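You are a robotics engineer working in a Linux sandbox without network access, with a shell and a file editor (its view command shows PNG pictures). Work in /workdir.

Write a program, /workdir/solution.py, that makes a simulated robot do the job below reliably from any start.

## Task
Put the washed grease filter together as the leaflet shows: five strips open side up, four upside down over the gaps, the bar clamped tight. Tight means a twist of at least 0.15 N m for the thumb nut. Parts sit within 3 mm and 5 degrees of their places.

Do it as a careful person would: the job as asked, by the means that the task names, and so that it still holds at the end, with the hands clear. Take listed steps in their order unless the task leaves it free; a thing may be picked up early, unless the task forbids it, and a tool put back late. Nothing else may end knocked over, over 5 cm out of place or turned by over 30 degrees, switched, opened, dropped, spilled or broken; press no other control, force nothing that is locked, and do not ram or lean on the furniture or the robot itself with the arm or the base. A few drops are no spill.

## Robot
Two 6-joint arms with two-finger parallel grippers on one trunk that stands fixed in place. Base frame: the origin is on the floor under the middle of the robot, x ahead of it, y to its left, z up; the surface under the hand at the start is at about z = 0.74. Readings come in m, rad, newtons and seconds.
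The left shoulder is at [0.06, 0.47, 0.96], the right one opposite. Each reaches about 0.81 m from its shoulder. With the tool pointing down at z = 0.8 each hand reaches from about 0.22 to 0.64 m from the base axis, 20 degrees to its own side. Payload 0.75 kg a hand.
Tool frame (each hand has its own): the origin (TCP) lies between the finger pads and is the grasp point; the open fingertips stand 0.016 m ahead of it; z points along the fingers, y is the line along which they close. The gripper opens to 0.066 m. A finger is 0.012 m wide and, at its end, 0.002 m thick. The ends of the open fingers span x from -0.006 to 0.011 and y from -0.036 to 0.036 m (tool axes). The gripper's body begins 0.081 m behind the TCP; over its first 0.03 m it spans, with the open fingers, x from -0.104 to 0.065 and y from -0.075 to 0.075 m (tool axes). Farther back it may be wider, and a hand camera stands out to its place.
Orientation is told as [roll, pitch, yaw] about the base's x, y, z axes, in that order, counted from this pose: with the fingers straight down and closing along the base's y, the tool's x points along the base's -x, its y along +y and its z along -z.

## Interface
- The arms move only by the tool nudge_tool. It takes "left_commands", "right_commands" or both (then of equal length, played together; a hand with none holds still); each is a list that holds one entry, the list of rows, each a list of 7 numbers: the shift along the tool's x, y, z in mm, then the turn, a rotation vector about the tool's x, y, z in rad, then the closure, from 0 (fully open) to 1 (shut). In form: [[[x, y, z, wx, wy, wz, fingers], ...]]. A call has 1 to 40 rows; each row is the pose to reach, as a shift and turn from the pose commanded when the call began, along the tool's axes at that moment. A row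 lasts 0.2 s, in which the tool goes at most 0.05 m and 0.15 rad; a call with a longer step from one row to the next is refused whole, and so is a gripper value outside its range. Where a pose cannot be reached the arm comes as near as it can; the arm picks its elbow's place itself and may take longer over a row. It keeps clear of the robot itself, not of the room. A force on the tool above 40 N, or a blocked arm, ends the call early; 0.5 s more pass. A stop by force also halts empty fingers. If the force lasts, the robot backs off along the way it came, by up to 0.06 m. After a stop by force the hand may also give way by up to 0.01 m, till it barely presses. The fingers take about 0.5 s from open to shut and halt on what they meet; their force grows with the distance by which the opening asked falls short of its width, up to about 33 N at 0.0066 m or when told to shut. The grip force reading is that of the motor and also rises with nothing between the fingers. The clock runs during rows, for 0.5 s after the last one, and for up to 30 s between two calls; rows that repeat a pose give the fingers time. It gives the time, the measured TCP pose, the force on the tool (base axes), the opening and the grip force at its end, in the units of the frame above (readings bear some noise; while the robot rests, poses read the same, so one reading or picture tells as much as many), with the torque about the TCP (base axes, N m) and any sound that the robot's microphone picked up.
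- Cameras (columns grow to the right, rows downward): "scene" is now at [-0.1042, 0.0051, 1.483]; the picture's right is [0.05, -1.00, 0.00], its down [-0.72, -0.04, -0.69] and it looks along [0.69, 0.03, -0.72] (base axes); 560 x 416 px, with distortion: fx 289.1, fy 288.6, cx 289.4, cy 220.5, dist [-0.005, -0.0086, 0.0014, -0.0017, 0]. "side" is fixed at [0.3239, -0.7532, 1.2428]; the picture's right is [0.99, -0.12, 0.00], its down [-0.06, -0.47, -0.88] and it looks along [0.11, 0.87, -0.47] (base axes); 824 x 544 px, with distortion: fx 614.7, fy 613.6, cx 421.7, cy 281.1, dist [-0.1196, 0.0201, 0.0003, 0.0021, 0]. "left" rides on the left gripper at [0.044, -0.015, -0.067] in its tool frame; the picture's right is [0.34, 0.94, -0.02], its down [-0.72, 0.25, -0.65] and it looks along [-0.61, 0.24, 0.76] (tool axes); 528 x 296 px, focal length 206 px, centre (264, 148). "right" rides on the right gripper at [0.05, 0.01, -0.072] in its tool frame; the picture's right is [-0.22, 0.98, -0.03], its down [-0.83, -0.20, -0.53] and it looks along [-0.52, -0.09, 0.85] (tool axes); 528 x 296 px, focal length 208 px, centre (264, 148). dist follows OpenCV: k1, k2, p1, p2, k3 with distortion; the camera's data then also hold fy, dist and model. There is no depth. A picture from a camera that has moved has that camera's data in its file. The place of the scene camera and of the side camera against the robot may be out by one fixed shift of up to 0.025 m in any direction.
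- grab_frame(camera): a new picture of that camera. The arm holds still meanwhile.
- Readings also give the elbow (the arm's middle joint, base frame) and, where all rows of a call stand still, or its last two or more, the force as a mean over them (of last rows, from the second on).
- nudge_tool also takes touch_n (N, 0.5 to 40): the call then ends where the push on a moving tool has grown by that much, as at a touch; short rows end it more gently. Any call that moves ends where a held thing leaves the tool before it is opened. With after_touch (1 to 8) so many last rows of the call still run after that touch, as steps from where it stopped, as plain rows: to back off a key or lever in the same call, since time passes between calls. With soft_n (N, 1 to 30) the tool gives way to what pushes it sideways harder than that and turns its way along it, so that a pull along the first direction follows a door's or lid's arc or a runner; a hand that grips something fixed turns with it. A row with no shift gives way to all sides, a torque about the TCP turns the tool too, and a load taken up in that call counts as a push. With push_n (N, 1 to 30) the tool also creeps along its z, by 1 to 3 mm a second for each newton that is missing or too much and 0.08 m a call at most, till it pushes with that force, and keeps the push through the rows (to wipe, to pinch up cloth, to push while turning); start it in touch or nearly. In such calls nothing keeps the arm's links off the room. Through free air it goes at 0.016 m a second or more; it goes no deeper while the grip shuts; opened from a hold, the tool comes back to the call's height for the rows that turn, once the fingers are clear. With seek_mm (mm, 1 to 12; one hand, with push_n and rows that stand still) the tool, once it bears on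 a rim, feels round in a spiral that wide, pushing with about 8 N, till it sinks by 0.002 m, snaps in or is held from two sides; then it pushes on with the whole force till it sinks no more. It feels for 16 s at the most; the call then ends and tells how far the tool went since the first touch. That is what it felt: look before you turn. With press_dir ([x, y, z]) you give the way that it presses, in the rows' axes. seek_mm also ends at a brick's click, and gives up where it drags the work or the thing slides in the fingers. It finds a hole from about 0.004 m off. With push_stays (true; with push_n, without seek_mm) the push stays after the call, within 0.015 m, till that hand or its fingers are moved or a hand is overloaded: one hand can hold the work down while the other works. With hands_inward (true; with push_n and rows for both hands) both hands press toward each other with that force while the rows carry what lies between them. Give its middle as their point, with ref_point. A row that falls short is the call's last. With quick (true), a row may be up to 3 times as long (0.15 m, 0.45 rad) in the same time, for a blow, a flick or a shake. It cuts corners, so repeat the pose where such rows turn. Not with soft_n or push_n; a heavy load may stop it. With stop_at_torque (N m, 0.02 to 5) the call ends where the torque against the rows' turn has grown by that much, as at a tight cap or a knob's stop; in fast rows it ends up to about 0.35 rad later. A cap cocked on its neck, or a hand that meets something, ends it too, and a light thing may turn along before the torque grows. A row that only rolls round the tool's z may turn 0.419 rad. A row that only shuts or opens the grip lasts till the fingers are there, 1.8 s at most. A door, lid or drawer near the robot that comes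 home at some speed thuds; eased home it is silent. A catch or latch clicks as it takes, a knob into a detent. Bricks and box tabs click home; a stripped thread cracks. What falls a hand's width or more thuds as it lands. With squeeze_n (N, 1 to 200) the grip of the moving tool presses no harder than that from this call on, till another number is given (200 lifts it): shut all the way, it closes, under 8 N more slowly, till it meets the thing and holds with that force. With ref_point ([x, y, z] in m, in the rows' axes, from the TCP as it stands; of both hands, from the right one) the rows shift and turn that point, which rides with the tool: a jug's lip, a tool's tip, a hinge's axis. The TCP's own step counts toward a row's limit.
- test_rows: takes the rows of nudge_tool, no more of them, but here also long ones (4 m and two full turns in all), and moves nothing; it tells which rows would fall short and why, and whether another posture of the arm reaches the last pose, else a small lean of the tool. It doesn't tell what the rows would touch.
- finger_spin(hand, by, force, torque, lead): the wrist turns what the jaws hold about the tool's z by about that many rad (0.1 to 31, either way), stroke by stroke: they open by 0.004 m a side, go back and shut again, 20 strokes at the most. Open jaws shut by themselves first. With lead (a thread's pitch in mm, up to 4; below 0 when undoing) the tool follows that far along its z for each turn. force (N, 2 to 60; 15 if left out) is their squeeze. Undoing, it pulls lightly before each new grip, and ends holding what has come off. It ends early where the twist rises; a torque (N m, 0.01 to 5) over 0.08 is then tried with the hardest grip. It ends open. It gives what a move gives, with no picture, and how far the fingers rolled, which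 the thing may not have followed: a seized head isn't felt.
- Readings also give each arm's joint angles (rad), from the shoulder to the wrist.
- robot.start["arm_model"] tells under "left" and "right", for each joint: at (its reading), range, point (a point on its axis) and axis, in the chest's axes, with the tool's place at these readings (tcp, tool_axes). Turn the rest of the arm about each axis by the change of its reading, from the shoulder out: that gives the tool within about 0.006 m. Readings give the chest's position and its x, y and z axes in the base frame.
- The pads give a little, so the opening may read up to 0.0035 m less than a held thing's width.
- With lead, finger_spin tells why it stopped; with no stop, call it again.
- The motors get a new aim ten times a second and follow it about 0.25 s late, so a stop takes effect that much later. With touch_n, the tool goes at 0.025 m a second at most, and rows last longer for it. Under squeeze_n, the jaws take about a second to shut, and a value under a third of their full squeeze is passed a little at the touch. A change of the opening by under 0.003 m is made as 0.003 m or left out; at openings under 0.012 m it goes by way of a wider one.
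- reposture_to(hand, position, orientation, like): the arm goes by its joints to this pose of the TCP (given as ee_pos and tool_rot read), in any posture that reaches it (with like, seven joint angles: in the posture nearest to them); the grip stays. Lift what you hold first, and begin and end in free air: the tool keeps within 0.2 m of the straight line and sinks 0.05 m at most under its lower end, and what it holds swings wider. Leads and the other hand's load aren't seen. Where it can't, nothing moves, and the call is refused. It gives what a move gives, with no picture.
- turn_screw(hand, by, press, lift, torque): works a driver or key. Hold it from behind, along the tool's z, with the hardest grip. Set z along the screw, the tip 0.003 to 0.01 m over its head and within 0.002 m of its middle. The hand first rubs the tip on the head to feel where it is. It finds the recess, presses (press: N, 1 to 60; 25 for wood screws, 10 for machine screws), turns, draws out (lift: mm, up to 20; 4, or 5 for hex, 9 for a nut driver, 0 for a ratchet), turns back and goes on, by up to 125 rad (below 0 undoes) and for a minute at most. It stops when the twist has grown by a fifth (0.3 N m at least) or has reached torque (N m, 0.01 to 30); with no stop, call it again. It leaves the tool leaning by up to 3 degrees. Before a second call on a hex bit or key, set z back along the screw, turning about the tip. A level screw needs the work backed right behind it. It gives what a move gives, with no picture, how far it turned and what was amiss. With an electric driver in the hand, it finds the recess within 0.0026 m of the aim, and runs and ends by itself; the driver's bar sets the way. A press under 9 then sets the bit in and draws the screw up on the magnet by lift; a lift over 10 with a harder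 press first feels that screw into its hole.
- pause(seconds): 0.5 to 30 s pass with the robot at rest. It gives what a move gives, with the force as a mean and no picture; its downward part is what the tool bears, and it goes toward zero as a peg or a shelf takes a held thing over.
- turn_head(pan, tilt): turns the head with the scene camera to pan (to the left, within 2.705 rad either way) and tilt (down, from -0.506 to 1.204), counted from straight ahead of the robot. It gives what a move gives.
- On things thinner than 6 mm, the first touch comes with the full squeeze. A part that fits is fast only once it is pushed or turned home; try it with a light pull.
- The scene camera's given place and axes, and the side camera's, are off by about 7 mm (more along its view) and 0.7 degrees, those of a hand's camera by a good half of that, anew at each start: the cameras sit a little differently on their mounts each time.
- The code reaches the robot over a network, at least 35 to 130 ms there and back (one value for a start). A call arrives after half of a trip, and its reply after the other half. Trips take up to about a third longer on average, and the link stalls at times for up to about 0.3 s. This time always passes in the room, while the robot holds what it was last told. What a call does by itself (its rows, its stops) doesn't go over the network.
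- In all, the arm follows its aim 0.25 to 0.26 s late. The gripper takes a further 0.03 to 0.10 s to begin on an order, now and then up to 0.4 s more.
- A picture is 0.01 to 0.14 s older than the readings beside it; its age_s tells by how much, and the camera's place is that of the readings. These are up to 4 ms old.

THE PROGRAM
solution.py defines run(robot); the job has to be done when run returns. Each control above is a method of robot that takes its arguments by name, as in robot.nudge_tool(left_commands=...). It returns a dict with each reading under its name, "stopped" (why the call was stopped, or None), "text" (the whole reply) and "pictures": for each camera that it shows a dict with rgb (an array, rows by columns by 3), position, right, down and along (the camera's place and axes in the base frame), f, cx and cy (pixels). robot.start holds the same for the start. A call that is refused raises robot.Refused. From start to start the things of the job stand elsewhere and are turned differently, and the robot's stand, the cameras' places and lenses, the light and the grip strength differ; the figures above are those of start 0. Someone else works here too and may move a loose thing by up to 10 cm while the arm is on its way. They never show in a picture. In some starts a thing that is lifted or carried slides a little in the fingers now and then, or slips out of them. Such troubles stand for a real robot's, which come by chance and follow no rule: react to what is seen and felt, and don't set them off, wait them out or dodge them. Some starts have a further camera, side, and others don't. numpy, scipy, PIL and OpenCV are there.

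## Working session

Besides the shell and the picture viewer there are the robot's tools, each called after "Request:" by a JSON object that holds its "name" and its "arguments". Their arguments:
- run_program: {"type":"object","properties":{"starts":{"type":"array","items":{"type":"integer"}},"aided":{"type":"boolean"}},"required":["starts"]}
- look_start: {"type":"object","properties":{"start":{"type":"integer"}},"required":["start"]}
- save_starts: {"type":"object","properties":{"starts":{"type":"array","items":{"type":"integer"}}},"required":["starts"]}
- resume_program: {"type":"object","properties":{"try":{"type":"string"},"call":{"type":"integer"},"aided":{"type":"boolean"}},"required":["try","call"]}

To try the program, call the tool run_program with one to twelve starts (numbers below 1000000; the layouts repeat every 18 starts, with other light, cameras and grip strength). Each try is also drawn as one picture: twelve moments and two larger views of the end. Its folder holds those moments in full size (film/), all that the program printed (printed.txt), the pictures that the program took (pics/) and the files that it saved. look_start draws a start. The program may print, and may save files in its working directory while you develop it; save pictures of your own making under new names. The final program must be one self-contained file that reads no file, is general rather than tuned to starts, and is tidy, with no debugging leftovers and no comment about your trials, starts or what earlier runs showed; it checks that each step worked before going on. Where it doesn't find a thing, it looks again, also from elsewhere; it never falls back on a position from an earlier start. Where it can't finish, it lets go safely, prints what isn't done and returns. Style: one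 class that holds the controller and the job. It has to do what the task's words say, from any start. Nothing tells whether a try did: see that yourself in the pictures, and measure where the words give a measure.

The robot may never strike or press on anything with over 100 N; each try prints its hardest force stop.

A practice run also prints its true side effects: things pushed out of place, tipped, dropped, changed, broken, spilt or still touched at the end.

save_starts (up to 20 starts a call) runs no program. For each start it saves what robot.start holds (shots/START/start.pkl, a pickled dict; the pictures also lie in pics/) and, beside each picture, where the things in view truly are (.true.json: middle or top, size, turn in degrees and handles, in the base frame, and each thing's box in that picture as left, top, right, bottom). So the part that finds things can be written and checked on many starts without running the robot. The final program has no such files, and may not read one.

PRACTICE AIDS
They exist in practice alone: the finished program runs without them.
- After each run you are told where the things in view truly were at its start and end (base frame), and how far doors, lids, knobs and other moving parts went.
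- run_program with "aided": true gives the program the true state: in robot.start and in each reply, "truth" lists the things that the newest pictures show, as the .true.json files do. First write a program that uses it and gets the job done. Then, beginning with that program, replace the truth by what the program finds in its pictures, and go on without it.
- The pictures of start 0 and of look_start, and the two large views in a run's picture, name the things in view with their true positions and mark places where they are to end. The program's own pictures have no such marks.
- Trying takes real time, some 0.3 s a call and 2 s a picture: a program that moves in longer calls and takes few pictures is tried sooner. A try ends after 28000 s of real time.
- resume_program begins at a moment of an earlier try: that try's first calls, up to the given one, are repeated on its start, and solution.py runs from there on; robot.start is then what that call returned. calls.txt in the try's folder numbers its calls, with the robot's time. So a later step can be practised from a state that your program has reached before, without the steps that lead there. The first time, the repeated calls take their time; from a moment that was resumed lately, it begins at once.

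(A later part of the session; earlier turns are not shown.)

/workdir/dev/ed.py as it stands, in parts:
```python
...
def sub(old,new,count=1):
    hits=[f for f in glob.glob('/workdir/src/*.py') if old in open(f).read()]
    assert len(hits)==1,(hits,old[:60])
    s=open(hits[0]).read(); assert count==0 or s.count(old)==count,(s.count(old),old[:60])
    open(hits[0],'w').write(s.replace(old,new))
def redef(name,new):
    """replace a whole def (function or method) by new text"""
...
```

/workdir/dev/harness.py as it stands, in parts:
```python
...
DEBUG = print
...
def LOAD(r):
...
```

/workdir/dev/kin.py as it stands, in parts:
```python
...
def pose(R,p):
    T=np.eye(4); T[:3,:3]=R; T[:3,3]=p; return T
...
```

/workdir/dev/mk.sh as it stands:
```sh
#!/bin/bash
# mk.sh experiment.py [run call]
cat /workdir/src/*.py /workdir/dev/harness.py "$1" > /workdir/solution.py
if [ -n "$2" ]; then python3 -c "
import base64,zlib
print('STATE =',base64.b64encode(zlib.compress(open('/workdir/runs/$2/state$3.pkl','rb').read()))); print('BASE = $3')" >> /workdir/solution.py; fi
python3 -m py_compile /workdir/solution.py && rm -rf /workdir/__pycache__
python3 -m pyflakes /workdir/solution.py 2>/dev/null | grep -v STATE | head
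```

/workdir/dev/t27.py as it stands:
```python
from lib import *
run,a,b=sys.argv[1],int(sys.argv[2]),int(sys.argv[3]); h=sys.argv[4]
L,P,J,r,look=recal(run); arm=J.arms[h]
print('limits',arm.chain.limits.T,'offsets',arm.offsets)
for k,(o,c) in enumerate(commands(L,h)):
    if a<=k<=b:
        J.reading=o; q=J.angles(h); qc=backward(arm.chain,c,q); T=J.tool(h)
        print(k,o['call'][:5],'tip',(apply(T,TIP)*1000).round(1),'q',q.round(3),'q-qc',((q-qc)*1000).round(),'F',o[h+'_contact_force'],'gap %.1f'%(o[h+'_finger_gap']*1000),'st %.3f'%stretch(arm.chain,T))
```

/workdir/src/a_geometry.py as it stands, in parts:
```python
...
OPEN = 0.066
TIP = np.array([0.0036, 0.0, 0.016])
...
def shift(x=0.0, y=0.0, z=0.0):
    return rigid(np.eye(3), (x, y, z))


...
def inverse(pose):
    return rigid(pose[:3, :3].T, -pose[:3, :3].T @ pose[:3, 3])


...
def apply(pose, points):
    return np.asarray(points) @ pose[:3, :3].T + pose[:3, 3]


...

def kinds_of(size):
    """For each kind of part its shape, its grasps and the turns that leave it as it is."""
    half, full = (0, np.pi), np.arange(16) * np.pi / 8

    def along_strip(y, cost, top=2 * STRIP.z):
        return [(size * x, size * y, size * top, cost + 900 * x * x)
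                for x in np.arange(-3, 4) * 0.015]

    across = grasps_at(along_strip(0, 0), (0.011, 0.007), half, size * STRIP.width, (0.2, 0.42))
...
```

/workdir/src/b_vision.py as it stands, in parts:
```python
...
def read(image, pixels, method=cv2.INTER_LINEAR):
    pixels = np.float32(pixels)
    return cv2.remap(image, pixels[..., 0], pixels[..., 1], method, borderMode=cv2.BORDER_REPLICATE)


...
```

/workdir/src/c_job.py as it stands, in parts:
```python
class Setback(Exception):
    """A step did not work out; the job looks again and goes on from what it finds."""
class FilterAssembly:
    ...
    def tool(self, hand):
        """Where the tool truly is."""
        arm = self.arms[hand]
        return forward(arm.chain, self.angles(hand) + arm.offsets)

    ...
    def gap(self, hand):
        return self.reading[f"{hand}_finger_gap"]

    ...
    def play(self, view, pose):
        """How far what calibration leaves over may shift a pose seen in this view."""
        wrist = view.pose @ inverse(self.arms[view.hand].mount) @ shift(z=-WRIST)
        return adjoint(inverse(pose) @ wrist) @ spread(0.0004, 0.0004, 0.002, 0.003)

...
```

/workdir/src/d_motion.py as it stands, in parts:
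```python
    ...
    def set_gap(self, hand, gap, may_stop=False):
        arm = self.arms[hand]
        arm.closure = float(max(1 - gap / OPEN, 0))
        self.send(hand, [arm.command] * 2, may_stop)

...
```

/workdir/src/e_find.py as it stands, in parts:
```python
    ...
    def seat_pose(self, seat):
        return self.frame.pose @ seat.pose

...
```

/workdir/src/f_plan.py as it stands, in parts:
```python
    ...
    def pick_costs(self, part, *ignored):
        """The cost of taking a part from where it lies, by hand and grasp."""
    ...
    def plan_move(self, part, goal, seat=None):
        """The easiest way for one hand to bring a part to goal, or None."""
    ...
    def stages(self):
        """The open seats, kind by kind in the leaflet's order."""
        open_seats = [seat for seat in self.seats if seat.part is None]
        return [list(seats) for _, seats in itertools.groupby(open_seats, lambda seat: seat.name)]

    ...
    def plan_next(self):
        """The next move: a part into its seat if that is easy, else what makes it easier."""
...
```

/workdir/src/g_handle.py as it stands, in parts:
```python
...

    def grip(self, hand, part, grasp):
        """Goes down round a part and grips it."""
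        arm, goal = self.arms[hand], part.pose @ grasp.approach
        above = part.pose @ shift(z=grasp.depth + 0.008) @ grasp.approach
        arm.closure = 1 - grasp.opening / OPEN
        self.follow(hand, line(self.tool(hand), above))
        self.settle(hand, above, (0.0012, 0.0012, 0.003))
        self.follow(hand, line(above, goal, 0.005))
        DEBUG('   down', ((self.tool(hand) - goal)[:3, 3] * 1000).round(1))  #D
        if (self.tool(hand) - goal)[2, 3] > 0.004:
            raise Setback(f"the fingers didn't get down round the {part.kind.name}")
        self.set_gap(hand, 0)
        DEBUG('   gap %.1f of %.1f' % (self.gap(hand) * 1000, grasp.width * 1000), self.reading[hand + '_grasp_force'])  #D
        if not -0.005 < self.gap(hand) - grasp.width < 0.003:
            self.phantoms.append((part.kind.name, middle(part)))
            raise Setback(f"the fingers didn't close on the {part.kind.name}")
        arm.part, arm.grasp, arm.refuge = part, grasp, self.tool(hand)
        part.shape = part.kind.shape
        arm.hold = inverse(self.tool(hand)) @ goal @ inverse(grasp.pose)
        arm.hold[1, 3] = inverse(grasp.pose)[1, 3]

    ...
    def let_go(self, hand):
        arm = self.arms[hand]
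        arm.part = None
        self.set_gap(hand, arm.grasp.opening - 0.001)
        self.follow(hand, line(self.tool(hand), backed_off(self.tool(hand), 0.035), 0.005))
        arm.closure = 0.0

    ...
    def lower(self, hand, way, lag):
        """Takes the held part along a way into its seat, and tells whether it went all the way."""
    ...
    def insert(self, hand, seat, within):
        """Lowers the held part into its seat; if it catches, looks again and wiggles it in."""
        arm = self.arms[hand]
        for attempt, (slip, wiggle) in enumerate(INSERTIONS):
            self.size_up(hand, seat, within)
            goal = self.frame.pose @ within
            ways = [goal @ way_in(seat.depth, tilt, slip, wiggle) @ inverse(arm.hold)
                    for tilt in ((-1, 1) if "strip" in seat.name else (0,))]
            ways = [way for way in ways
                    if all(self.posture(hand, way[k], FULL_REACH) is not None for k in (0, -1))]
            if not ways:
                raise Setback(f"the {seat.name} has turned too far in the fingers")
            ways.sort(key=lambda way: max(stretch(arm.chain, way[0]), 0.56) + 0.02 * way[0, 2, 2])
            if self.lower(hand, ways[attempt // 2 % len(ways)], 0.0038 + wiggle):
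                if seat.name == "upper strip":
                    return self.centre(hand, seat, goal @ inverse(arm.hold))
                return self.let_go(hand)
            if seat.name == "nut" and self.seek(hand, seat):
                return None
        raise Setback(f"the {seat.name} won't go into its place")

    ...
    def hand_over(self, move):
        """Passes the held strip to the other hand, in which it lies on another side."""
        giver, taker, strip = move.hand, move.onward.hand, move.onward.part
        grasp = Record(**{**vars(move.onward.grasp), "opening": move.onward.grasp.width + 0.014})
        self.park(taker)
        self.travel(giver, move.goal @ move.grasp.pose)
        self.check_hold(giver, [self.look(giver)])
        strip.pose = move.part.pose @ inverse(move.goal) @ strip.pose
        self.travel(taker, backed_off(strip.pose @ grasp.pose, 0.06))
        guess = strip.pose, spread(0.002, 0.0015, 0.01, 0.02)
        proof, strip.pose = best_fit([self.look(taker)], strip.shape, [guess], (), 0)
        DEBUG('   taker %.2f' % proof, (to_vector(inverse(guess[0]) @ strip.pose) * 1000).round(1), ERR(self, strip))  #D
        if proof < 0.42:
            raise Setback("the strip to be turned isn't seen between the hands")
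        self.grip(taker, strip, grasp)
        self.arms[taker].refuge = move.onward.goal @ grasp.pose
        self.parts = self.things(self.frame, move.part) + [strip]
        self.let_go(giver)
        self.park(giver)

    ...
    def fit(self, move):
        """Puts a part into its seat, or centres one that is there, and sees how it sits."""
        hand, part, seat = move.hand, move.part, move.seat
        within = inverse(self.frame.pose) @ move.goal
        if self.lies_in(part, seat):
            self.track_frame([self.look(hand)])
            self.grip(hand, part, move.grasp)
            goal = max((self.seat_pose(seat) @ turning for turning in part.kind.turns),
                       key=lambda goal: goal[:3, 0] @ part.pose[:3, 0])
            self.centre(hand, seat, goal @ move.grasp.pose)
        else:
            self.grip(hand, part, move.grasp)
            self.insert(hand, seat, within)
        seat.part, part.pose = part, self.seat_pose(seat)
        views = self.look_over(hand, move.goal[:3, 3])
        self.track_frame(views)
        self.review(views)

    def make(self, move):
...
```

View /workdir/v/a.png

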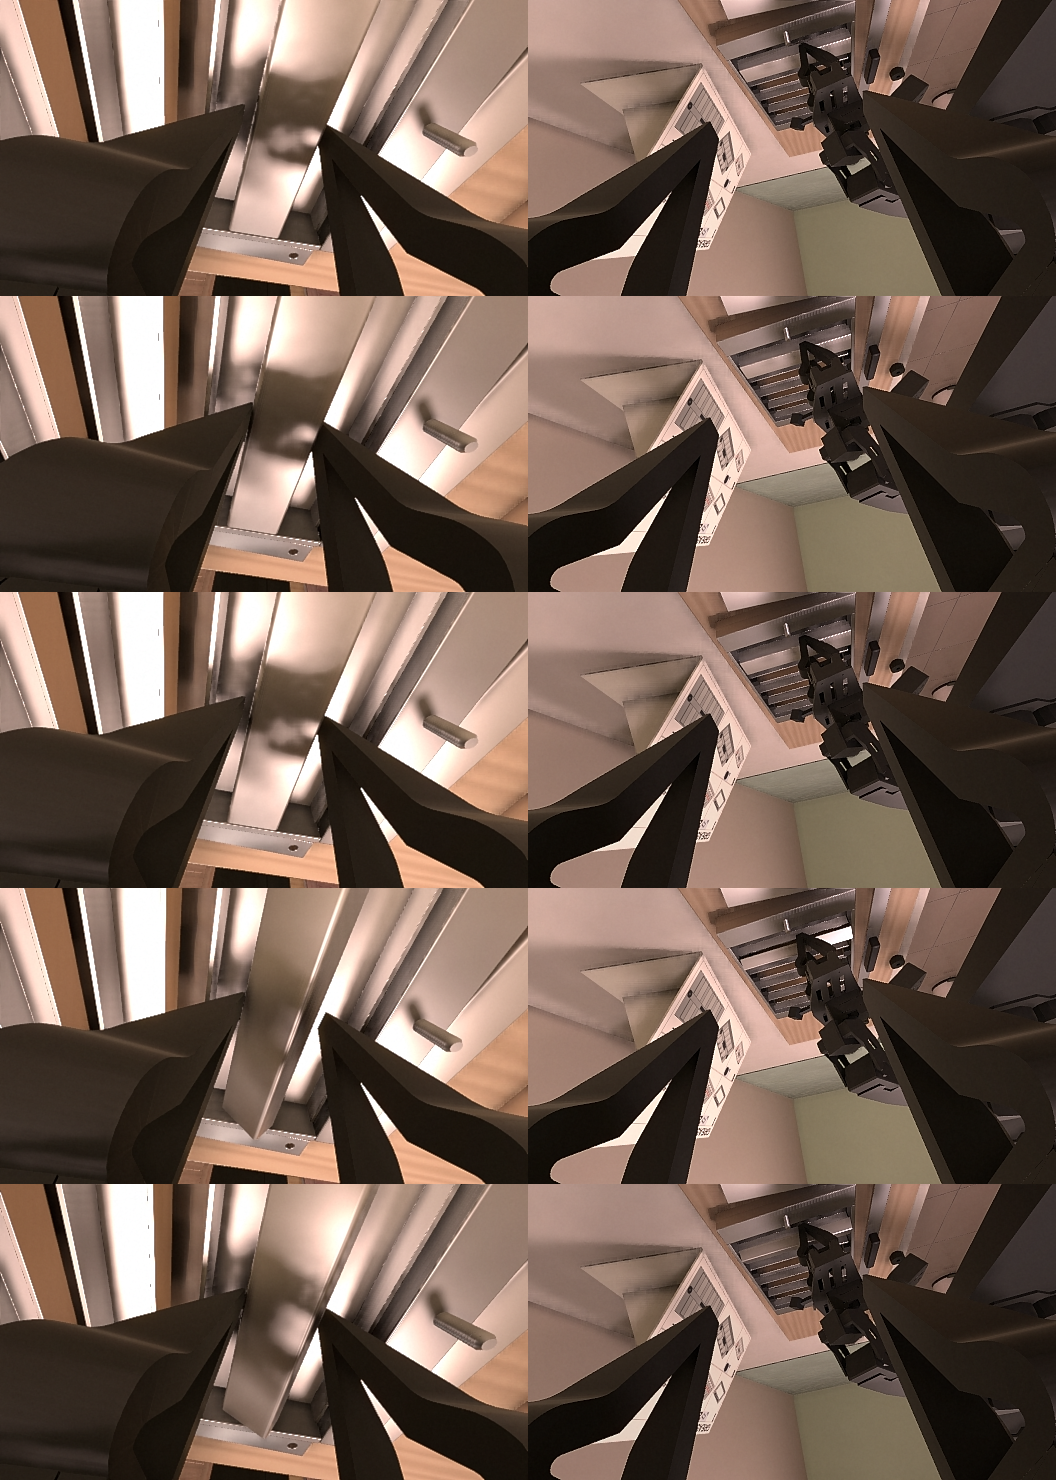

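```bash
cd /workdir; for k in 44 16 39; do echo == $k; awk '/MOVE upper strip .* seat/{f=1} /SCREW/{f=0} f' runs/032_start$k/printed.txt | grep -B1 -E "MOVE|shut|seated|SEATED" | grep -vE "^--|frame|hold" | cut -c1-110; done
```

```text
== 44
MOVE upper strip right cost 0.0 lean 0.00 [0. 0. 3.] seat -66 call 313
   settle 3 [ 1.6  0.4 -0.7]
   shut 27.0 of 28.1 [4.8, 4.3, 5.1]
   seated 0.90 [ 0.3  1.6  0.1  3.1 -0.6  4.2] TRUE [-1.5 -0.2 18. ]
MOVE upper strip right cost 0.2 lean -0.16 [0. 0. 3.] seat -22 call 346
   settle 2 [-0.4 -0.1  3.1]
   shut 27.3 of 28.1 [-0.4, -2.3, 2.5]
   seated 0.92 [ 0.5  1.5 -0.1  2.2 -1.6  0.5] TRUE [-2.5 -0.1 18. ]
   seated 0.82 [-0.3 -0.2 -0.2  5.3 -1.7 -3.6] TRUE [-0.3 -1.1 18. ]
MOVE upper strip right cost 0.8 lean -0.32 [0. 0. 3.] seat 22 call 382
   settle 4 [ 0.1 -0.2 -0.8]
   shut 27.0 of 28.1 [-7.3, -12.5, 2.2]
   seated 0.91 [ 0.3  1.4  0.3  1.8 -1.3  2.5] TRUE [-2.5 -0.1 18. ]
   seated 0.90 [-0.5 -0.1  0.1  3.6  1.1  2.2] TRUE [-0.3 -1.1 18. ]
   UNSEATED 0.88 [ 0.1  2.  -0.   6.  -0.8 -8.4] TRUE [-2.7  1.5 18. ]
MOVE upper strip left cost 0.0 lean 0.00 [0. 0. 3.] seat 22 call 418
   settle 3 [-0.8 -0.7  0.6]
   shut 27.0 of 28.1 [-8.0, 10.3, 2.3]
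   seated 0.90 [ 0.1  0.7 -0.2  2.5 -0.6  3.6] TRUE [-2.5 -0.  18. ]
   seated 0.77 [-0.1 -0.8 -0.2  1.7 -1.3  0.2] TRUE [-1.3 -1.  18. ]
   UNSEATED 0.89 [ 0.4 -2.  -0.3 -0.8 -0.8  2.6] TRUE [-0.7  1.2 18. ]
MOVE upper strip left cost 0.0 lean 0.00 [0. 0. 3.] seat 22 call 443
   settle 2 [0.3 0.4 0.8]
   shut 27.0 of 28.1 [-0.6, 0.6, 2.6]
   seated 0.88 [ 0.1  1.  -0.2  2.3 -0.9  3.2] TRUE [-0.6 -0.3 18. ]
   seated 0.81 [-0.2 -0.5 -0.2  1.3 -1.7  1.5] TRUE [ 0.7 -1.2 18. ]
   seated 0.91 [ 0.2  0.1 -0.1 -1.4 -1.1 -1.3] TRUE [ 0.3  1.1 18. ]
MOVE upper strip right cost 0.2 lean -0.16 [0. 0. 3.] seat 66 call 483
   settle 5 [ 0.1 -0.9 -2.3]
   shut 27.0 of 28.1 [-1.7, -2.7, 2.2]
   seated 0.92 [ 0.4  0.9  0.2  0.2 -1.4 -0.7] TRUE [-1.5  0.6 18. ]
   seated 0.89 [-0.6 -0.3  0.   0.3  1.4  2.1] TRUE [ 0.8  0.  18. ]
   seated 0.92 [ 0.1  0.8  0.2  3.6 -0.2  1.5] TRUE [-0.7  1.  18. ]
   seated 0.88 [-0.3  0.8  0.   4.   0.6  3.9] TRUE [-0.3  0.7 18. ]
MOVE bar right cost 0.0 lean 0.00 [0. 0. 7.] seat 0 call 521
   seated 0.90 [ 0.3  1.3  0.2  2.6 -0.4  0.9] TRUE [-1.5  0.5 18. ]
   seated 0.83 [-0.4 -0.4  0.1  5.9  0.3 -1.1] TRUE [ 0.7 -1.  18. ]
   seated 0.89 [0.5 0.8 0.1 4.4 0.6 1.1] TRUE [-0.7  1.  18. ]
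   seated 0.86 [-0.3  0.9  0.   2.1 -0.7  6.8] TRUE [-0.3  0.7 18. ]
   seated 0.71 [ 0.8 -1.   0.5 -4.   0.9 -0.8] TRUE [ 1.  -0.1 38. ]
MOVE nut right cost 0.0 lean 0.00 [0. 0. 5.] seat -116 call 553
   seated 0.69 [-0.4 -0.3  0.3  0.8 -0.1 -0.3] TRUE [ 0.4 -2.2 44. ]
== 16
MOVE upper strip right cost 0.2 lean -0.16 [0. 0. 4.] seat -69 call 337
   settle 2 [1.9 0.8 1.2]
   shut 28.4 of 29.5 [-3.1, -4.8, 4.2]
   seated 0.89 [-0.4 -0.4 -0.5  0.7 -1.  -5.4] TRUE [ 0.4  0.2 19. ]
MOVE upper strip right cost 0.4 lean -0.16 [-14.   0.   4.] seat -23 call 372
   settle 5 [ 0.5  0.1 -0.1]
   shut 28.4 of 29.5 [-7.0, -9.6, 2.1]
   seated 0.92 [-0.5  0.1 -0.1  1.   2.8  5.5] TRUE [ 0.2 -1.  19. ]
   seated 0.92 [ 0.2  0.8  0.2  2.8 -0.2 -0.7] TRUE [-0.3 -0.3 19. ]
MOVE upper strip right cost 1.1 lean 0.32 [14.  0.  4.] seat 23 call 405
   settle 1 [0.7 0.5 0.7]
   shut 28.4 of 29.5 [0.6, 1.3, 3.7]
   seated 0.93 [-0.4 -0.3 -0.   2.2 -1.6 -4.5] TRUE [ 0.2 -0.9 19. ]
   seated 0.92 [ 0.3  0.7 -0.2  3.9  0.1  0.1] TRUE [-0.3 -0.2 19. ]
   seated 0.87 [ 0.1  0.4 -0.3  3.4  0.   3.8] TRUE [-0.9 -0.6 19. ]
MOVE upper strip right cost 0.9 lean 0.32 [0. 0. 4.] seat 69 call 456
   settle 3 [0.8 0.8 0.9]
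   shut 28.4 of 29.5 [-6.6, -10.4, 3.8]
   seated 0.92 [-0.4 -0.5  0.1  0.7 -1.  -3.4] TRUE [ 0.  -1.3 19. ]
   seated 0.92 [ 0.1  1.  -0.5  2.8  2.2  2.7] TRUE [-1.2  0.1 19. ]
   seated 0.93 [-0.   1.6 -0.3  3.4  0.9 11.1] TRUE [-1.7  0.4 19. ]
   seated 0.91 [-0.1  0.1 -0.4  2.2  0.7 -2.1] TRUE [-1.2  0.5 19. ]
MOVE bar right cost 0.7 lean -0.16 [0. 0. 8.] seat 0 call 492
   seated 0.93 [-0.4 -0.1  0.3  2.7 -1.  -3. ] TRUE [ 0.  -1.5 19. ]
   seated 0.89 [ 0.2  0.9  0.1  4.   0.6 -0.2] TRUE [-1.2  0.1 19. ]
   seated 0.91 [-0.1  1.8  0.   2.3  0.6 11.3] TRUE [-1.7  0.4 19. ]
   seated 0.90 [-0.3  0.6 -0.2  1.5  0.4  1.4] TRUE [-0.2  0.5 19. ]
   seated 0.68 [ 0.8 -0.4  0.7 -8.9  2.6 -3. ] TRUE [ 0.8 -1.2 40. ]
MOVE nut right cost 0.0 lean 0.00 [0. 0. 6.] seat -121 call 541
   seated 0.71 [-0.5  0.2 -0.4 -0.8 -0.2  0.1] TRUE [-0.6 -1.4 45. ]
== 39
MOVE upper strip left cost 0.5 lean 0.16 [-13.  -0.   3.] seat 22 call 313
   settle 2 [ 0.6 -0.3 -0.2]
   shut 27.4 of 28.2 [-3.2, 1.9, 3.2]
   seated 0.89 [-0.7  0.9 -0.9 -1.2 -0.4 -6.2] TRUE [-1.  1. 18.]
MOVE upper strip right cost 3.7 lean 0.16 [ 0. -0.  3.] [ 0.46 -0.01] call 344
MOVE upper strip left cost 1.0 lean -0.32 [13. -0.  3.] seat 66 call 361
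   settle 1 [1.2 0.  0.8]
   shut 27.4 of 28.2 [0.0, 1.5, 2.5]
   seated 0.84 [-0.3  1.3 -1.2 -0.6  1.1 -2. ] TRUE [-1.7 -1.  18. ]
   seated 0.91 [ 0.1 -1.2 -1.  -1.5 -0.1 11.2] TRUE [ 0.5 -0.  18. ]
MOVE bar right cost 1.7 lean 0.16 [ 0. -0.  7.] [ 0.47 -0.19] call 394
MOVE upper strip right cost 0.0 lean 0.00 [0. 0. 3.] seat -66 call 430
   settle 2 [-0.2 -0.5  0.1]
   shut 27.4 of 28.2 [1.1, 1.0, 2.4]
   seated 0.91 [ 0.   0.9 -0.   3.1  0.6  2.4] TRUE [-1.4  0.7 18. ]
   seated 0.90 [-0.3  1.4 -0.2  2.4  1.5 -3.5] TRUE [-1.   0.6 18. ]
   seated 0.94 [-0.  -0.8 -0.5  2.2  0.4  8.4] TRUE [ 1.1  1.3 18. ]
MOVE upper strip right cost 0.2 lean -0.16 [ 0. -0.  3.] seat -22 call 460
   settle 1 [-0.1  0.4  0.2]
   shut 27.4 of 28.2 [-7.3, -8.9, 3.5]
   seated 0.86 [-0.   0.8 -0.   3.5  0.   0.8] TRUE [-1.3 -0.3 18. ]
   seated 0.89 [-0.1 -0.1 -0.1  5.5  1.1  0.3] TRUE [-0.1  0.3 18. ]
   seated 0.91 [-0.3  1.3 -0.2  4.   0.7 -6.9] TRUE [-0.9 -0.4 18. ]
   seated 0.91 [ 0.2 -0.8 -0.4  4.2  1.1  8.8] TRUE [ 1.3  0.3 18. ]
MOVE bar right cost 0.3 lean -0.16 [ 0. -0.  7.] seat 0 call 489
   seated 0.92 [-0.1  0.7 -0.4  1.5  0.5  4. ] TRUE [-1.3 -0.4 18. ]
   seated 0.93 [-0.1 -0.2 -0.4  4.   0.9  3.3] TRUE [-0.1  0.2 18. ]
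   seated 0.92 [-0.3  1.3 -0.5  3.8  0.4  0. ] TRUE [-0.9 -0.3 18. ]
   seated 0.91 [-0.1 -1.1 -0.6  3.   0.1 11.5] TRUE [ 1.3  0.4 18. ]
   seated 0.71 [ 0.9 -0.5  0.2 -2.8  0.9  5.6] TRUE [ 1.1 -0.9 38. ]
MOVE nut left cost 0.0 lean 0.00 [0. 0. 5.] seat 116 call 520
   seated 0.70 [ 0.4  0.3 -0.8 -0.3  0.1  0.1] TRUE [-0.3  0.3 43. ]
```

```bash
cd /workdir; python3 - <<'E'
import glob,re,numpy as np
R=[]
for f in sorted(glob.glob('runs/02[2-9]_*/printed.txt')+glob.glob('runs/03[0-2]_*/printed.txt')):
    L=open(f).read().split('\n'); mv=None
    for i,l in enumerate(L):
        if l.startswith('MOVE'): mv=l; i0=i
        if l.startswith('   shut'):
            n=int(L[i-1].split()[1]); m=[float(x) for x in re.findall(r'-?\d+\.\d*',L[i-1])]; g=[float(x) for x in re.findall(r'-?\d+\.\d*',l)]
            rec=not any('   hold' in x for x in L[i0:i])
            nxt=[]
            for x in L[i+1:i+8]:
                if x.startswith('MOVE'): break
                nxt.append(x)
            R.append((n,*m[:3],g[0]-g[1],rec,any('UNSEATED' in x for x in nxt)))
            if abs(g[0]-g[1]+0.9)>0.8 or abs(m[1])>1.5: print(f,mv[:30],L[i-1],l,rec)
R=np.array(R,float); print(len(R),'tries',np.bincount(R[:,0].astype(int)),'rms',R[:,1:4].std(0),'recentre',R[:,5].sum(),'unseated after',R[R[:,5]==0,6].mean(),R[R[:,5]==1,6].mean())
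E
```

```text
runs/027_start5/printed.txt MOVE upper strip right cost 0.    settle 5 [-2.6 -2.  -5. ]    shut 28.5 of 29.5 [3.9, 3.5, 1.1] False
runs/027_start5/printed.txt MOVE upper strip left cost 0.4    settle 5 [ 0.3 -1.6  2.3]    shut 28.5 of 29.5 [-6.5, 10.7, 3.0] True
runs/032_start110/printed.txt MOVE upper strip left cost 0.7    settle 5 [0.6 1.6 0.9]    shut 30.8 of 31.5 [-3.6, 5.1, 3.2] True
runs/032_start47/printed.txt MOVE upper strip left cost 0.4    settle 5 [ 3.8  2.3 -1.9]    shut 23.5 of 31.3 [-1.2, 4.8, 14.8] True
95 tries [ 0 20 26 21 13 15] rms [1.12087026 0.62676587 1.34054605] recentre 15.0 unseated after 0.125 0.26666666666666666
```

```bash
cd /workdir; python3 - <<'E'
import glob,re,numpy as np
R=[];V=[]
num=lambda l:[float(x) for x in re.findall(r'-?\d+\.\d*',l)]
for f in sorted(glob.glob('runs/02[2-9]_*/printed.txt')+glob.glob('runs/03[0-2]_*/printed.txt')):
    L=open(f).read().split('\n'); mv=''
    for i,l in enumerate(L):
        if l.startswith('MOVE'): mv=l
        if 'upper' in mv and l.startswith('   in ') and L[i+1].startswith('   in '):
            R.append(num(L[i-1])[:3]+num(l)[:3]+num(L[i+1])[:3])
R=np.array(R); print(len(R),R.mean(0).round(2),R.std(0).round(2)); print(np.corrcoef(R[:,[1,4,7]].T).round(2)); print(np.sort(abs(R[:,7]))[-30:]); print((R[:,7]-R[:,4]).std())
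E
ls runs/032_start44 | grep state | head -30; cat dev/ed.py
```

```text
214 [-0.07 -0.   -0.06  0.05 -0.08  0.55 -0.2   0.48  2.64] [0.76 0.82 1.18 1.43 1.43 1.4  0.88 1.65 1.93]
[[1.   0.05 0.  ]
 [0.05 1.   0.66]
 [0.   0.66 1.  ]]
[2.3 2.3 2.3 2.4 2.4 2.4 2.5 2.6 2.6 2.6 2.7 2.7 2.7 2.7 2.8 3.  3.1 3.4
 3.4 3.5 3.6 3.6 3.7 3.8 4.1 4.2 4.2 4.5 4.5 4.6]
1.2921587392245406
state122.pkl
state150.pkl
state176.pkl
state204.pkl
state222.pkl
state249.pkl
state292.pkl
state312.pkl
state345.pkl
state381.pkl
state417.pkl
state442.pkl
state464.pkl
state482.pkl
state520.pkl
state552.pkl
state584.pkl
state888.pkl
state915.pkl
import glob
def sub(old,new,count=1):
    hits=[f for f in glob.glob('/workdir/src/*.py') if old in open(f).read()]
    assert len(hits)==1,(hits,old[:60])
    s=open(hits[0]).read(); assert count==0 or s.count(old)==count,(s.count(old),old[:60])
    open(hits[0],'w').write(s.replace(old,new))
def redef(name,new):
    """replace a whole def (function or method) by new text"""
    import re
    for f in glob.glob('/workdir/src/*.py'):
        s=open(f).read(); m=re.search(r'^( *)def %s\('%name,s,re.M)
        if m:
            lines=s[m.start():].split('\n'); n=1; last=1
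            while n<len(lines) and (not lines[n].strip() or len(lines[n])-len(lines[n].lstrip())>len(m.group(1))):
                n+=1
                if lines[n-1].strip(): last=n
            rest='\n'.join(lines[last:])
            new=new.strip('\n')
            open(f,'w').write(s[:m.start()]+(new+'\n'+rest if new else rest.lstrip('\n'))); return
    raise KeyError(name)
```

```bash
cd /workdir; python3 - <<'E'
import sys; sys.path.insert(0,'dev')
from ed import *
sub('''    def grip(self, hand, part, grasp):
        """Goes down round a part and grips it."""
        arm, goal = self.arms[hand], part.pose @ grasp.approach
        above = part.pose @ shift(z=grasp.depth + 0.008) @ grasp.approach
        arm.closure = 1 - grasp.opening / OPEN
''','''    def go_round(self, hand, pose, grasp):
        """Goes down with open fingers round a part that lies at this pose."""
        arm, goal = self.arms[hand], pose @ grasp.approach
        above = pose @ shift(z=grasp.depth + 0.008) @ grasp.approach
        arm.grasp, arm.closure = grasp, 1 - grasp.opening / OPEN
''')
sub('''            raise Setback(f"the fingers didn't get down round the {part.kind.name}")
        self.set_gap(hand, 0)
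''','''            raise Setback(f"the {hand} hand's fingers didn't get down round the part")

    def grip(self, hand, part, grasp):
        arm = self.arms[hand]
        self.go_round(hand, part.pose, grasp)
        self.set_gap(hand, 0)
''')
sub('''        arm.part, arm.grasp, arm.refuge = part, grasp, self.tool(hand)
        part.shape = part.kind.shape
        arm.hold = inverse(self.tool(hand)) @ goal @ inverse(grasp.pose)
''','''        arm.part, arm.refuge, part.shape = part, self.tool(hand), part.kind.shape
        arm.hold = inverse(self.tool(hand)) @ part.pose @ grasp.approach @ inverse(grasp.pose)
''')
redef('centre','''
    def centre(self, hand, seat, part, grasp):
        """Pushes a strip to the middle of a seat that leaves it play. The fingers go down round it
        and shut just so far that the one behind it comes to its place."""
        goal = max((self.seat_pose(seat) @ turning for turning in part.kind.turns),
                   key=lambda goal: goal[:3, 0] @ part.pose[:3, 0])
        aside = (inverse(goal) @ part.pose)[1, 3]
        push = np.clip(1.3 * aside, -0.0025, 0.0025)
        self.go_round(hand, goal @ shift(y=aside - push), widened(grasp, 2 * abs(push)))
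        miss = (apply(self.tool(hand), TIP) - apply(goal @ grasp.pose, TIP)) @ goal[:3, 1]
        self.set_gap(hand, grasp.width + 2 * abs(miss) * (miss * aside < 0))
        DEBUG('   push aside %.1f miss %.1f gap %.1f of %.1f' % (aside * 1000, miss * 1000, self.gap(hand) * 1000, grasp.width * 1000))  #D
        self.let_go(hand)
''')
sub('''                if seat.name == "upper strip":
                    return self.centre(hand, seat, goal @ inverse(arm.hold))
                return self.let_go(hand)
''','''                if seat.name == "upper strip":
                    arm.grasp = widened(arm.grasp, 0.004)
                return self.let_go(hand)
''')
sub('''            self.grip(hand, part, move.grasp)
            goal = max((self.seat_pose(seat) @ turning for turning in part.kind.turns),
                       key=lambda goal: goal[:3, 0] @ part.pose[:3, 0])
            self.centre(hand, seat, goal @ move.grasp.pose)
''','''            self.centre(hand, seat, part, move.grasp)
''')
sub('''        grasp = Record(**{**vars(move.onward.grasp), "opening": move.onward.grasp.width + 0.014})
''','''        grasp = widened(move.onward.grasp, 0.006)
''')
sub('''def kinds_of(size):''','''def widened(grasp, more):
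    return Record(**{**vars(grasp), "opening": grasp.opening + more})


def kinds_of(size):''')
E
cat > dev/e8.py <<'E'
def main(r):
    J = LOAD(r); rng = np.random.default_rng(1)
    def cycle(k):
        seat = J.seats[5 + k % 4]; part = seat.part; seat.part = None
        part.picks = J.pick_costs(part) + rng.random((2, 1)) * 2 + rng.random(len(part.kind.grasps)) * 0.7
        move = J.plan_move(part, J.seat_pose(seat), seat)
        lies_in = J.lies_in
        def once(*a):
            J.lies_in = lies_in; return False
        J.lies_in = once
        J.make(move)
        while J.stages()[0][0].name == 'upper strip': J.make(J.plan_next())
    for k in range(16): cycle(k)
    print('\n' + ' ' * 2500)
E
bash dev/mk.sh dev/e8.py 032_start44 520
```

```text
(no output)
```

Request:
{"name": "resume_program", "arguments": {"try": "032_start44", "call": 520, "aided": true}}

```text
start 44: the program ran to its end; ended at 1783 s after 626 calls; force stops 0; side effects: none; picture: runs/034_start44/film.png
truly, at the start (base frame, m): filter frame middle [0.463, 0.013, 0.778], turned -84.0 degrees; baffle strip middle [0.444, 0.187, 0.764], turned 89.0 degrees; baffle strip middle [0.445, 0.241, 0.764], turned 96.0 degrees; baffle strip middle [0.446, 0.298, 0.764], turned 105.0 degrees; baffle strip middle [0.415, 0.355, 0.764], turned 96.0 degrees; baffle strip middle [0.392, 0.449, 0.76], turned 58.0 degrees; baffle strip middle [0.481, -0.16, 0.764], turned 101.0 degrees; baffle strip middle [0.48, -0.212, 0.764], turned 101.0 degrees; baffle strip middle [0.518, -0.257, 0.764], turned 94.0 degrees; baffle strip middle [0.517, -0.316, 0.764], turned 97.0 degrees; clamp bar middle [0.319, -0.009, 0.769], turned -86.0 degrees; thumb nut middle [0.283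, 0.27, 0.764], turned -48.0 degrees; thumb nut middle [0.49, -0.409, 0.753], turned -174.0 degrees; filter parts board middle [0.442, 0.016, 0.751], turned -84.0 degrees; leaflet middle [0.757, -0.018, 0.878], turned -88.0 degrees
truly, at the end (base frame, m): filter frame middle [0.442, -0.084, 0.778], turned -81.0 degrees; baffle strip middle [0.436, -0.04, 0.767], turned 99.0 degrees; baffle strip middle [0.442, -0.083, 0.767], turned 99.0 degrees; baffle strip middle [0.429, 0.003, 0.767], turned 99.0 degrees; baffle strip middle [0.45, -0.127, 0.767], turned 100.0 degrees; baffle strip middle [0.456, -0.171, 0.767], turned -81.0 degrees; baffle strip middle [0.454, -0.149, 0.775], turned 99.0 degrees; baffle strip middle [0.446, -0.107, 0.775], turned 99.0 degrees; baffle strip middle [0.438, -0.063, 0.775], turned 99.0 degrees; baffle strip middle [0.432, -0.02, 0.775], turned 99.0 degrees; clamp bar middle [0.319, -0.009, 0.769], turned -86.0 degrees; thumb nut middle [0.283, 0.27, 0.764], turned -48.0 degrees; thumb nut middle [0.49, -0.409, 0.753], turned -174.0 degrees; filter parts board middle [0.442, 0.016, 0.751], turned -84.0 degrees; leaflet middle [0.757, -0.018, 0.878], turned -88.0 degrees
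                                                                                                                                                                                                                                                                                                                                                                                                                                                                                                                                                                                                                                                                                                                                                                                                                                                                                                                                                                                                                                                                                                                                                                                                                                                                                                                                                                                                                                                                                                                                                                                                                                                                                                                                                                                                                                                                                                                                                                                                                                                                                                                                                                                                                                                                                                                                                                                                                                                                                                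                                                      
calls 627 rss 174 real 868 cpu 45 robot 1783
```

```bash
cd /workdir; cat > dev/t28.py <<'E'
import sys,re
num=lambda l:[float(x) for x in re.findall(r'-?\d+\.\d*',l)]
out=''
for l in open(f'/workdir/runs/{sys.argv[1]}/printed.txt'):
    if l.startswith('MOVE'): w=l.split(); out+='\n%s %s lean %s '%(w[3][0],w[-3],w[7])
    elif l.startswith('   in '): out+='in %.1f '%num(l)[1]
    elif l.startswith('   down'): out+='dn %.1f '%num(l)[1]
    elif 'push' in l: out+=l.strip()+' '
    elif 'seated' in l.lower(): out+='|%s%.1f'%('*'*('UN' in l),num(l)[2])
    elif 'Setback' in l or 'Error' in l: out+=l
print(out)
E
python3 dev/t28.py 034_start44
```

```text
r -66 lean 0.00 dn 0.2 in 1.0 in 2.0 |*-2.5|-0.4|1.0|1.0
r -66 lean 0.00 dn -0.6 push aside -2.5 miss 0.5 gap 28.9 of 28.1 |1.5|-0.5|1.0|1.1
r -22 lean 0.00 dn -0.4 in 1.0 in 0.7 |*1.7|-0.6|1.0|1.1
r -66 lean 0.00 dn 1.3 push aside 1.5 miss -1.8 gap 32.1 of 28.1 |-0.1|-0.8|0.9|1.0
r 22 lean 0.00 dn 0.3 in 2.0 in 2.3 |0.1|-0.3|*-2.0|1.0
r 22 lean 0.00 dn 1.0 push aside -1.9 miss -0.5 gap 28.1 of 28.1 |0.1|-0.4|0.0|1.0
r 66 lean 0.00 dn 1.2 in 1.5 in 2.5 |-0.4|-0.5|0.7|*-2.3
r 66 lean -0.16 dn -0.8 push aside -2.0 miss 1.4 gap 31.1 of 28.1 |-0.5|-0.5|1.4|0.9
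r -66 lean 0.00 dn -0.3 in 2.7 in 2.9 |*-2.4|-0.7|1.1|1.2
r -66 lean 0.00 dn 1.9 push aside -2.6 miss -1.9 gap 28.1 of 28.1 |-0.9|-0.6|1.0|1.4
r -22 lean -0.16 dn 2.3 in 1.5 in 0.8 |-0.7|-1.0|1.4|1.3
r 22 lean 0.00 dn 0.5 in 0.4 in 1.1 |-0.7|-1.0|-0.8|1.2
r 66 lean -0.16 dn -1.2 in 3.5 in 4.2 in 0.1 in 0.4 |-1.1|-0.8|-0.7|-0.9
r -66 lean 0.00 dn 0.9 in 0.1 in -0.3 |1.5|-1.2|-0.7|-0.9
r -22 lean -0.16 dn 0.5 in 2.8 in -0.1 |1.5|0.1|-0.7|-0.8
r 22 lean 0.00 dn 0.1 in 4.0 in 4.9 in 0.5 in 1.2 |1.4|0.3|-0.4|-1.0
r 66 lean 0.00 dn 0.7 in 0.4 in 1.0 |1.2|0.5|-0.3|0.2
r -66 lean 0.00 dn 0.6 in 2.7 in 2.8 |*-2.4|0.1|-0.3|0.4
r -66 lean 0.00 dn 0.6 push aside -2.2 miss -0.1 gap 28.1 of 28.1 |0.2|0.1|-0.3|0.3
r -22 lean 0.00 dn -0.6 in 0.1 in -1.2 |0.5|1.6|-0.2|0.5
r 22 lean 0.00 dn -0.0 in 1.4 in 1.4 |0.3|1.5|-0.7|0.3
r 66 lean -0.16 dn -2.0 in 0.9 in 1.9 |-0.4|1.3|-0.7|*-2.3
r 66 lean -0.16 dn -1.0 push aside -2.1 miss 1.4 gap 31.1 of 28.1 |-0.1|1.5|1.0|*2.8
r 66 lean -0.16 dn -2.0 push aside 2.9 miss 2.2 gap 28.1 of 28.1 |-0.1|1.4|1.0|1.6
```

```bash
cd /workdir/dev; export OMP_NUM_THREADS=1; python3 t27.py 034_start44 118 172 right | grep -v grab | cut -c1-140
```

```text
Traceback (most recent call last):
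  File "/workdir/dev/t27.py", line 3, in <module>
    L,P,J,r,look=recal(run); arm=J.arms[h]
                 ~~~~~^^^^^
  File "/workdir/dev/lib.py", line 83, in recal
    L,P,J,r,look=replay(run); J.arms,J.size,J.frame,J.level=pickle.load(open(f'/workdir/runs/{run}/cal.pkl','rb'))
                 ~~~~~~^^^^^
  File "/workdir/dev/lib.py", line 37, in replay
    L,P=load(run); r=Fake(L); J=FilterAssembly(r)
                                ~~~~~~~~~~~~~~^^^
  File "core", line 920, in __init__
KeyError: 'right'
```

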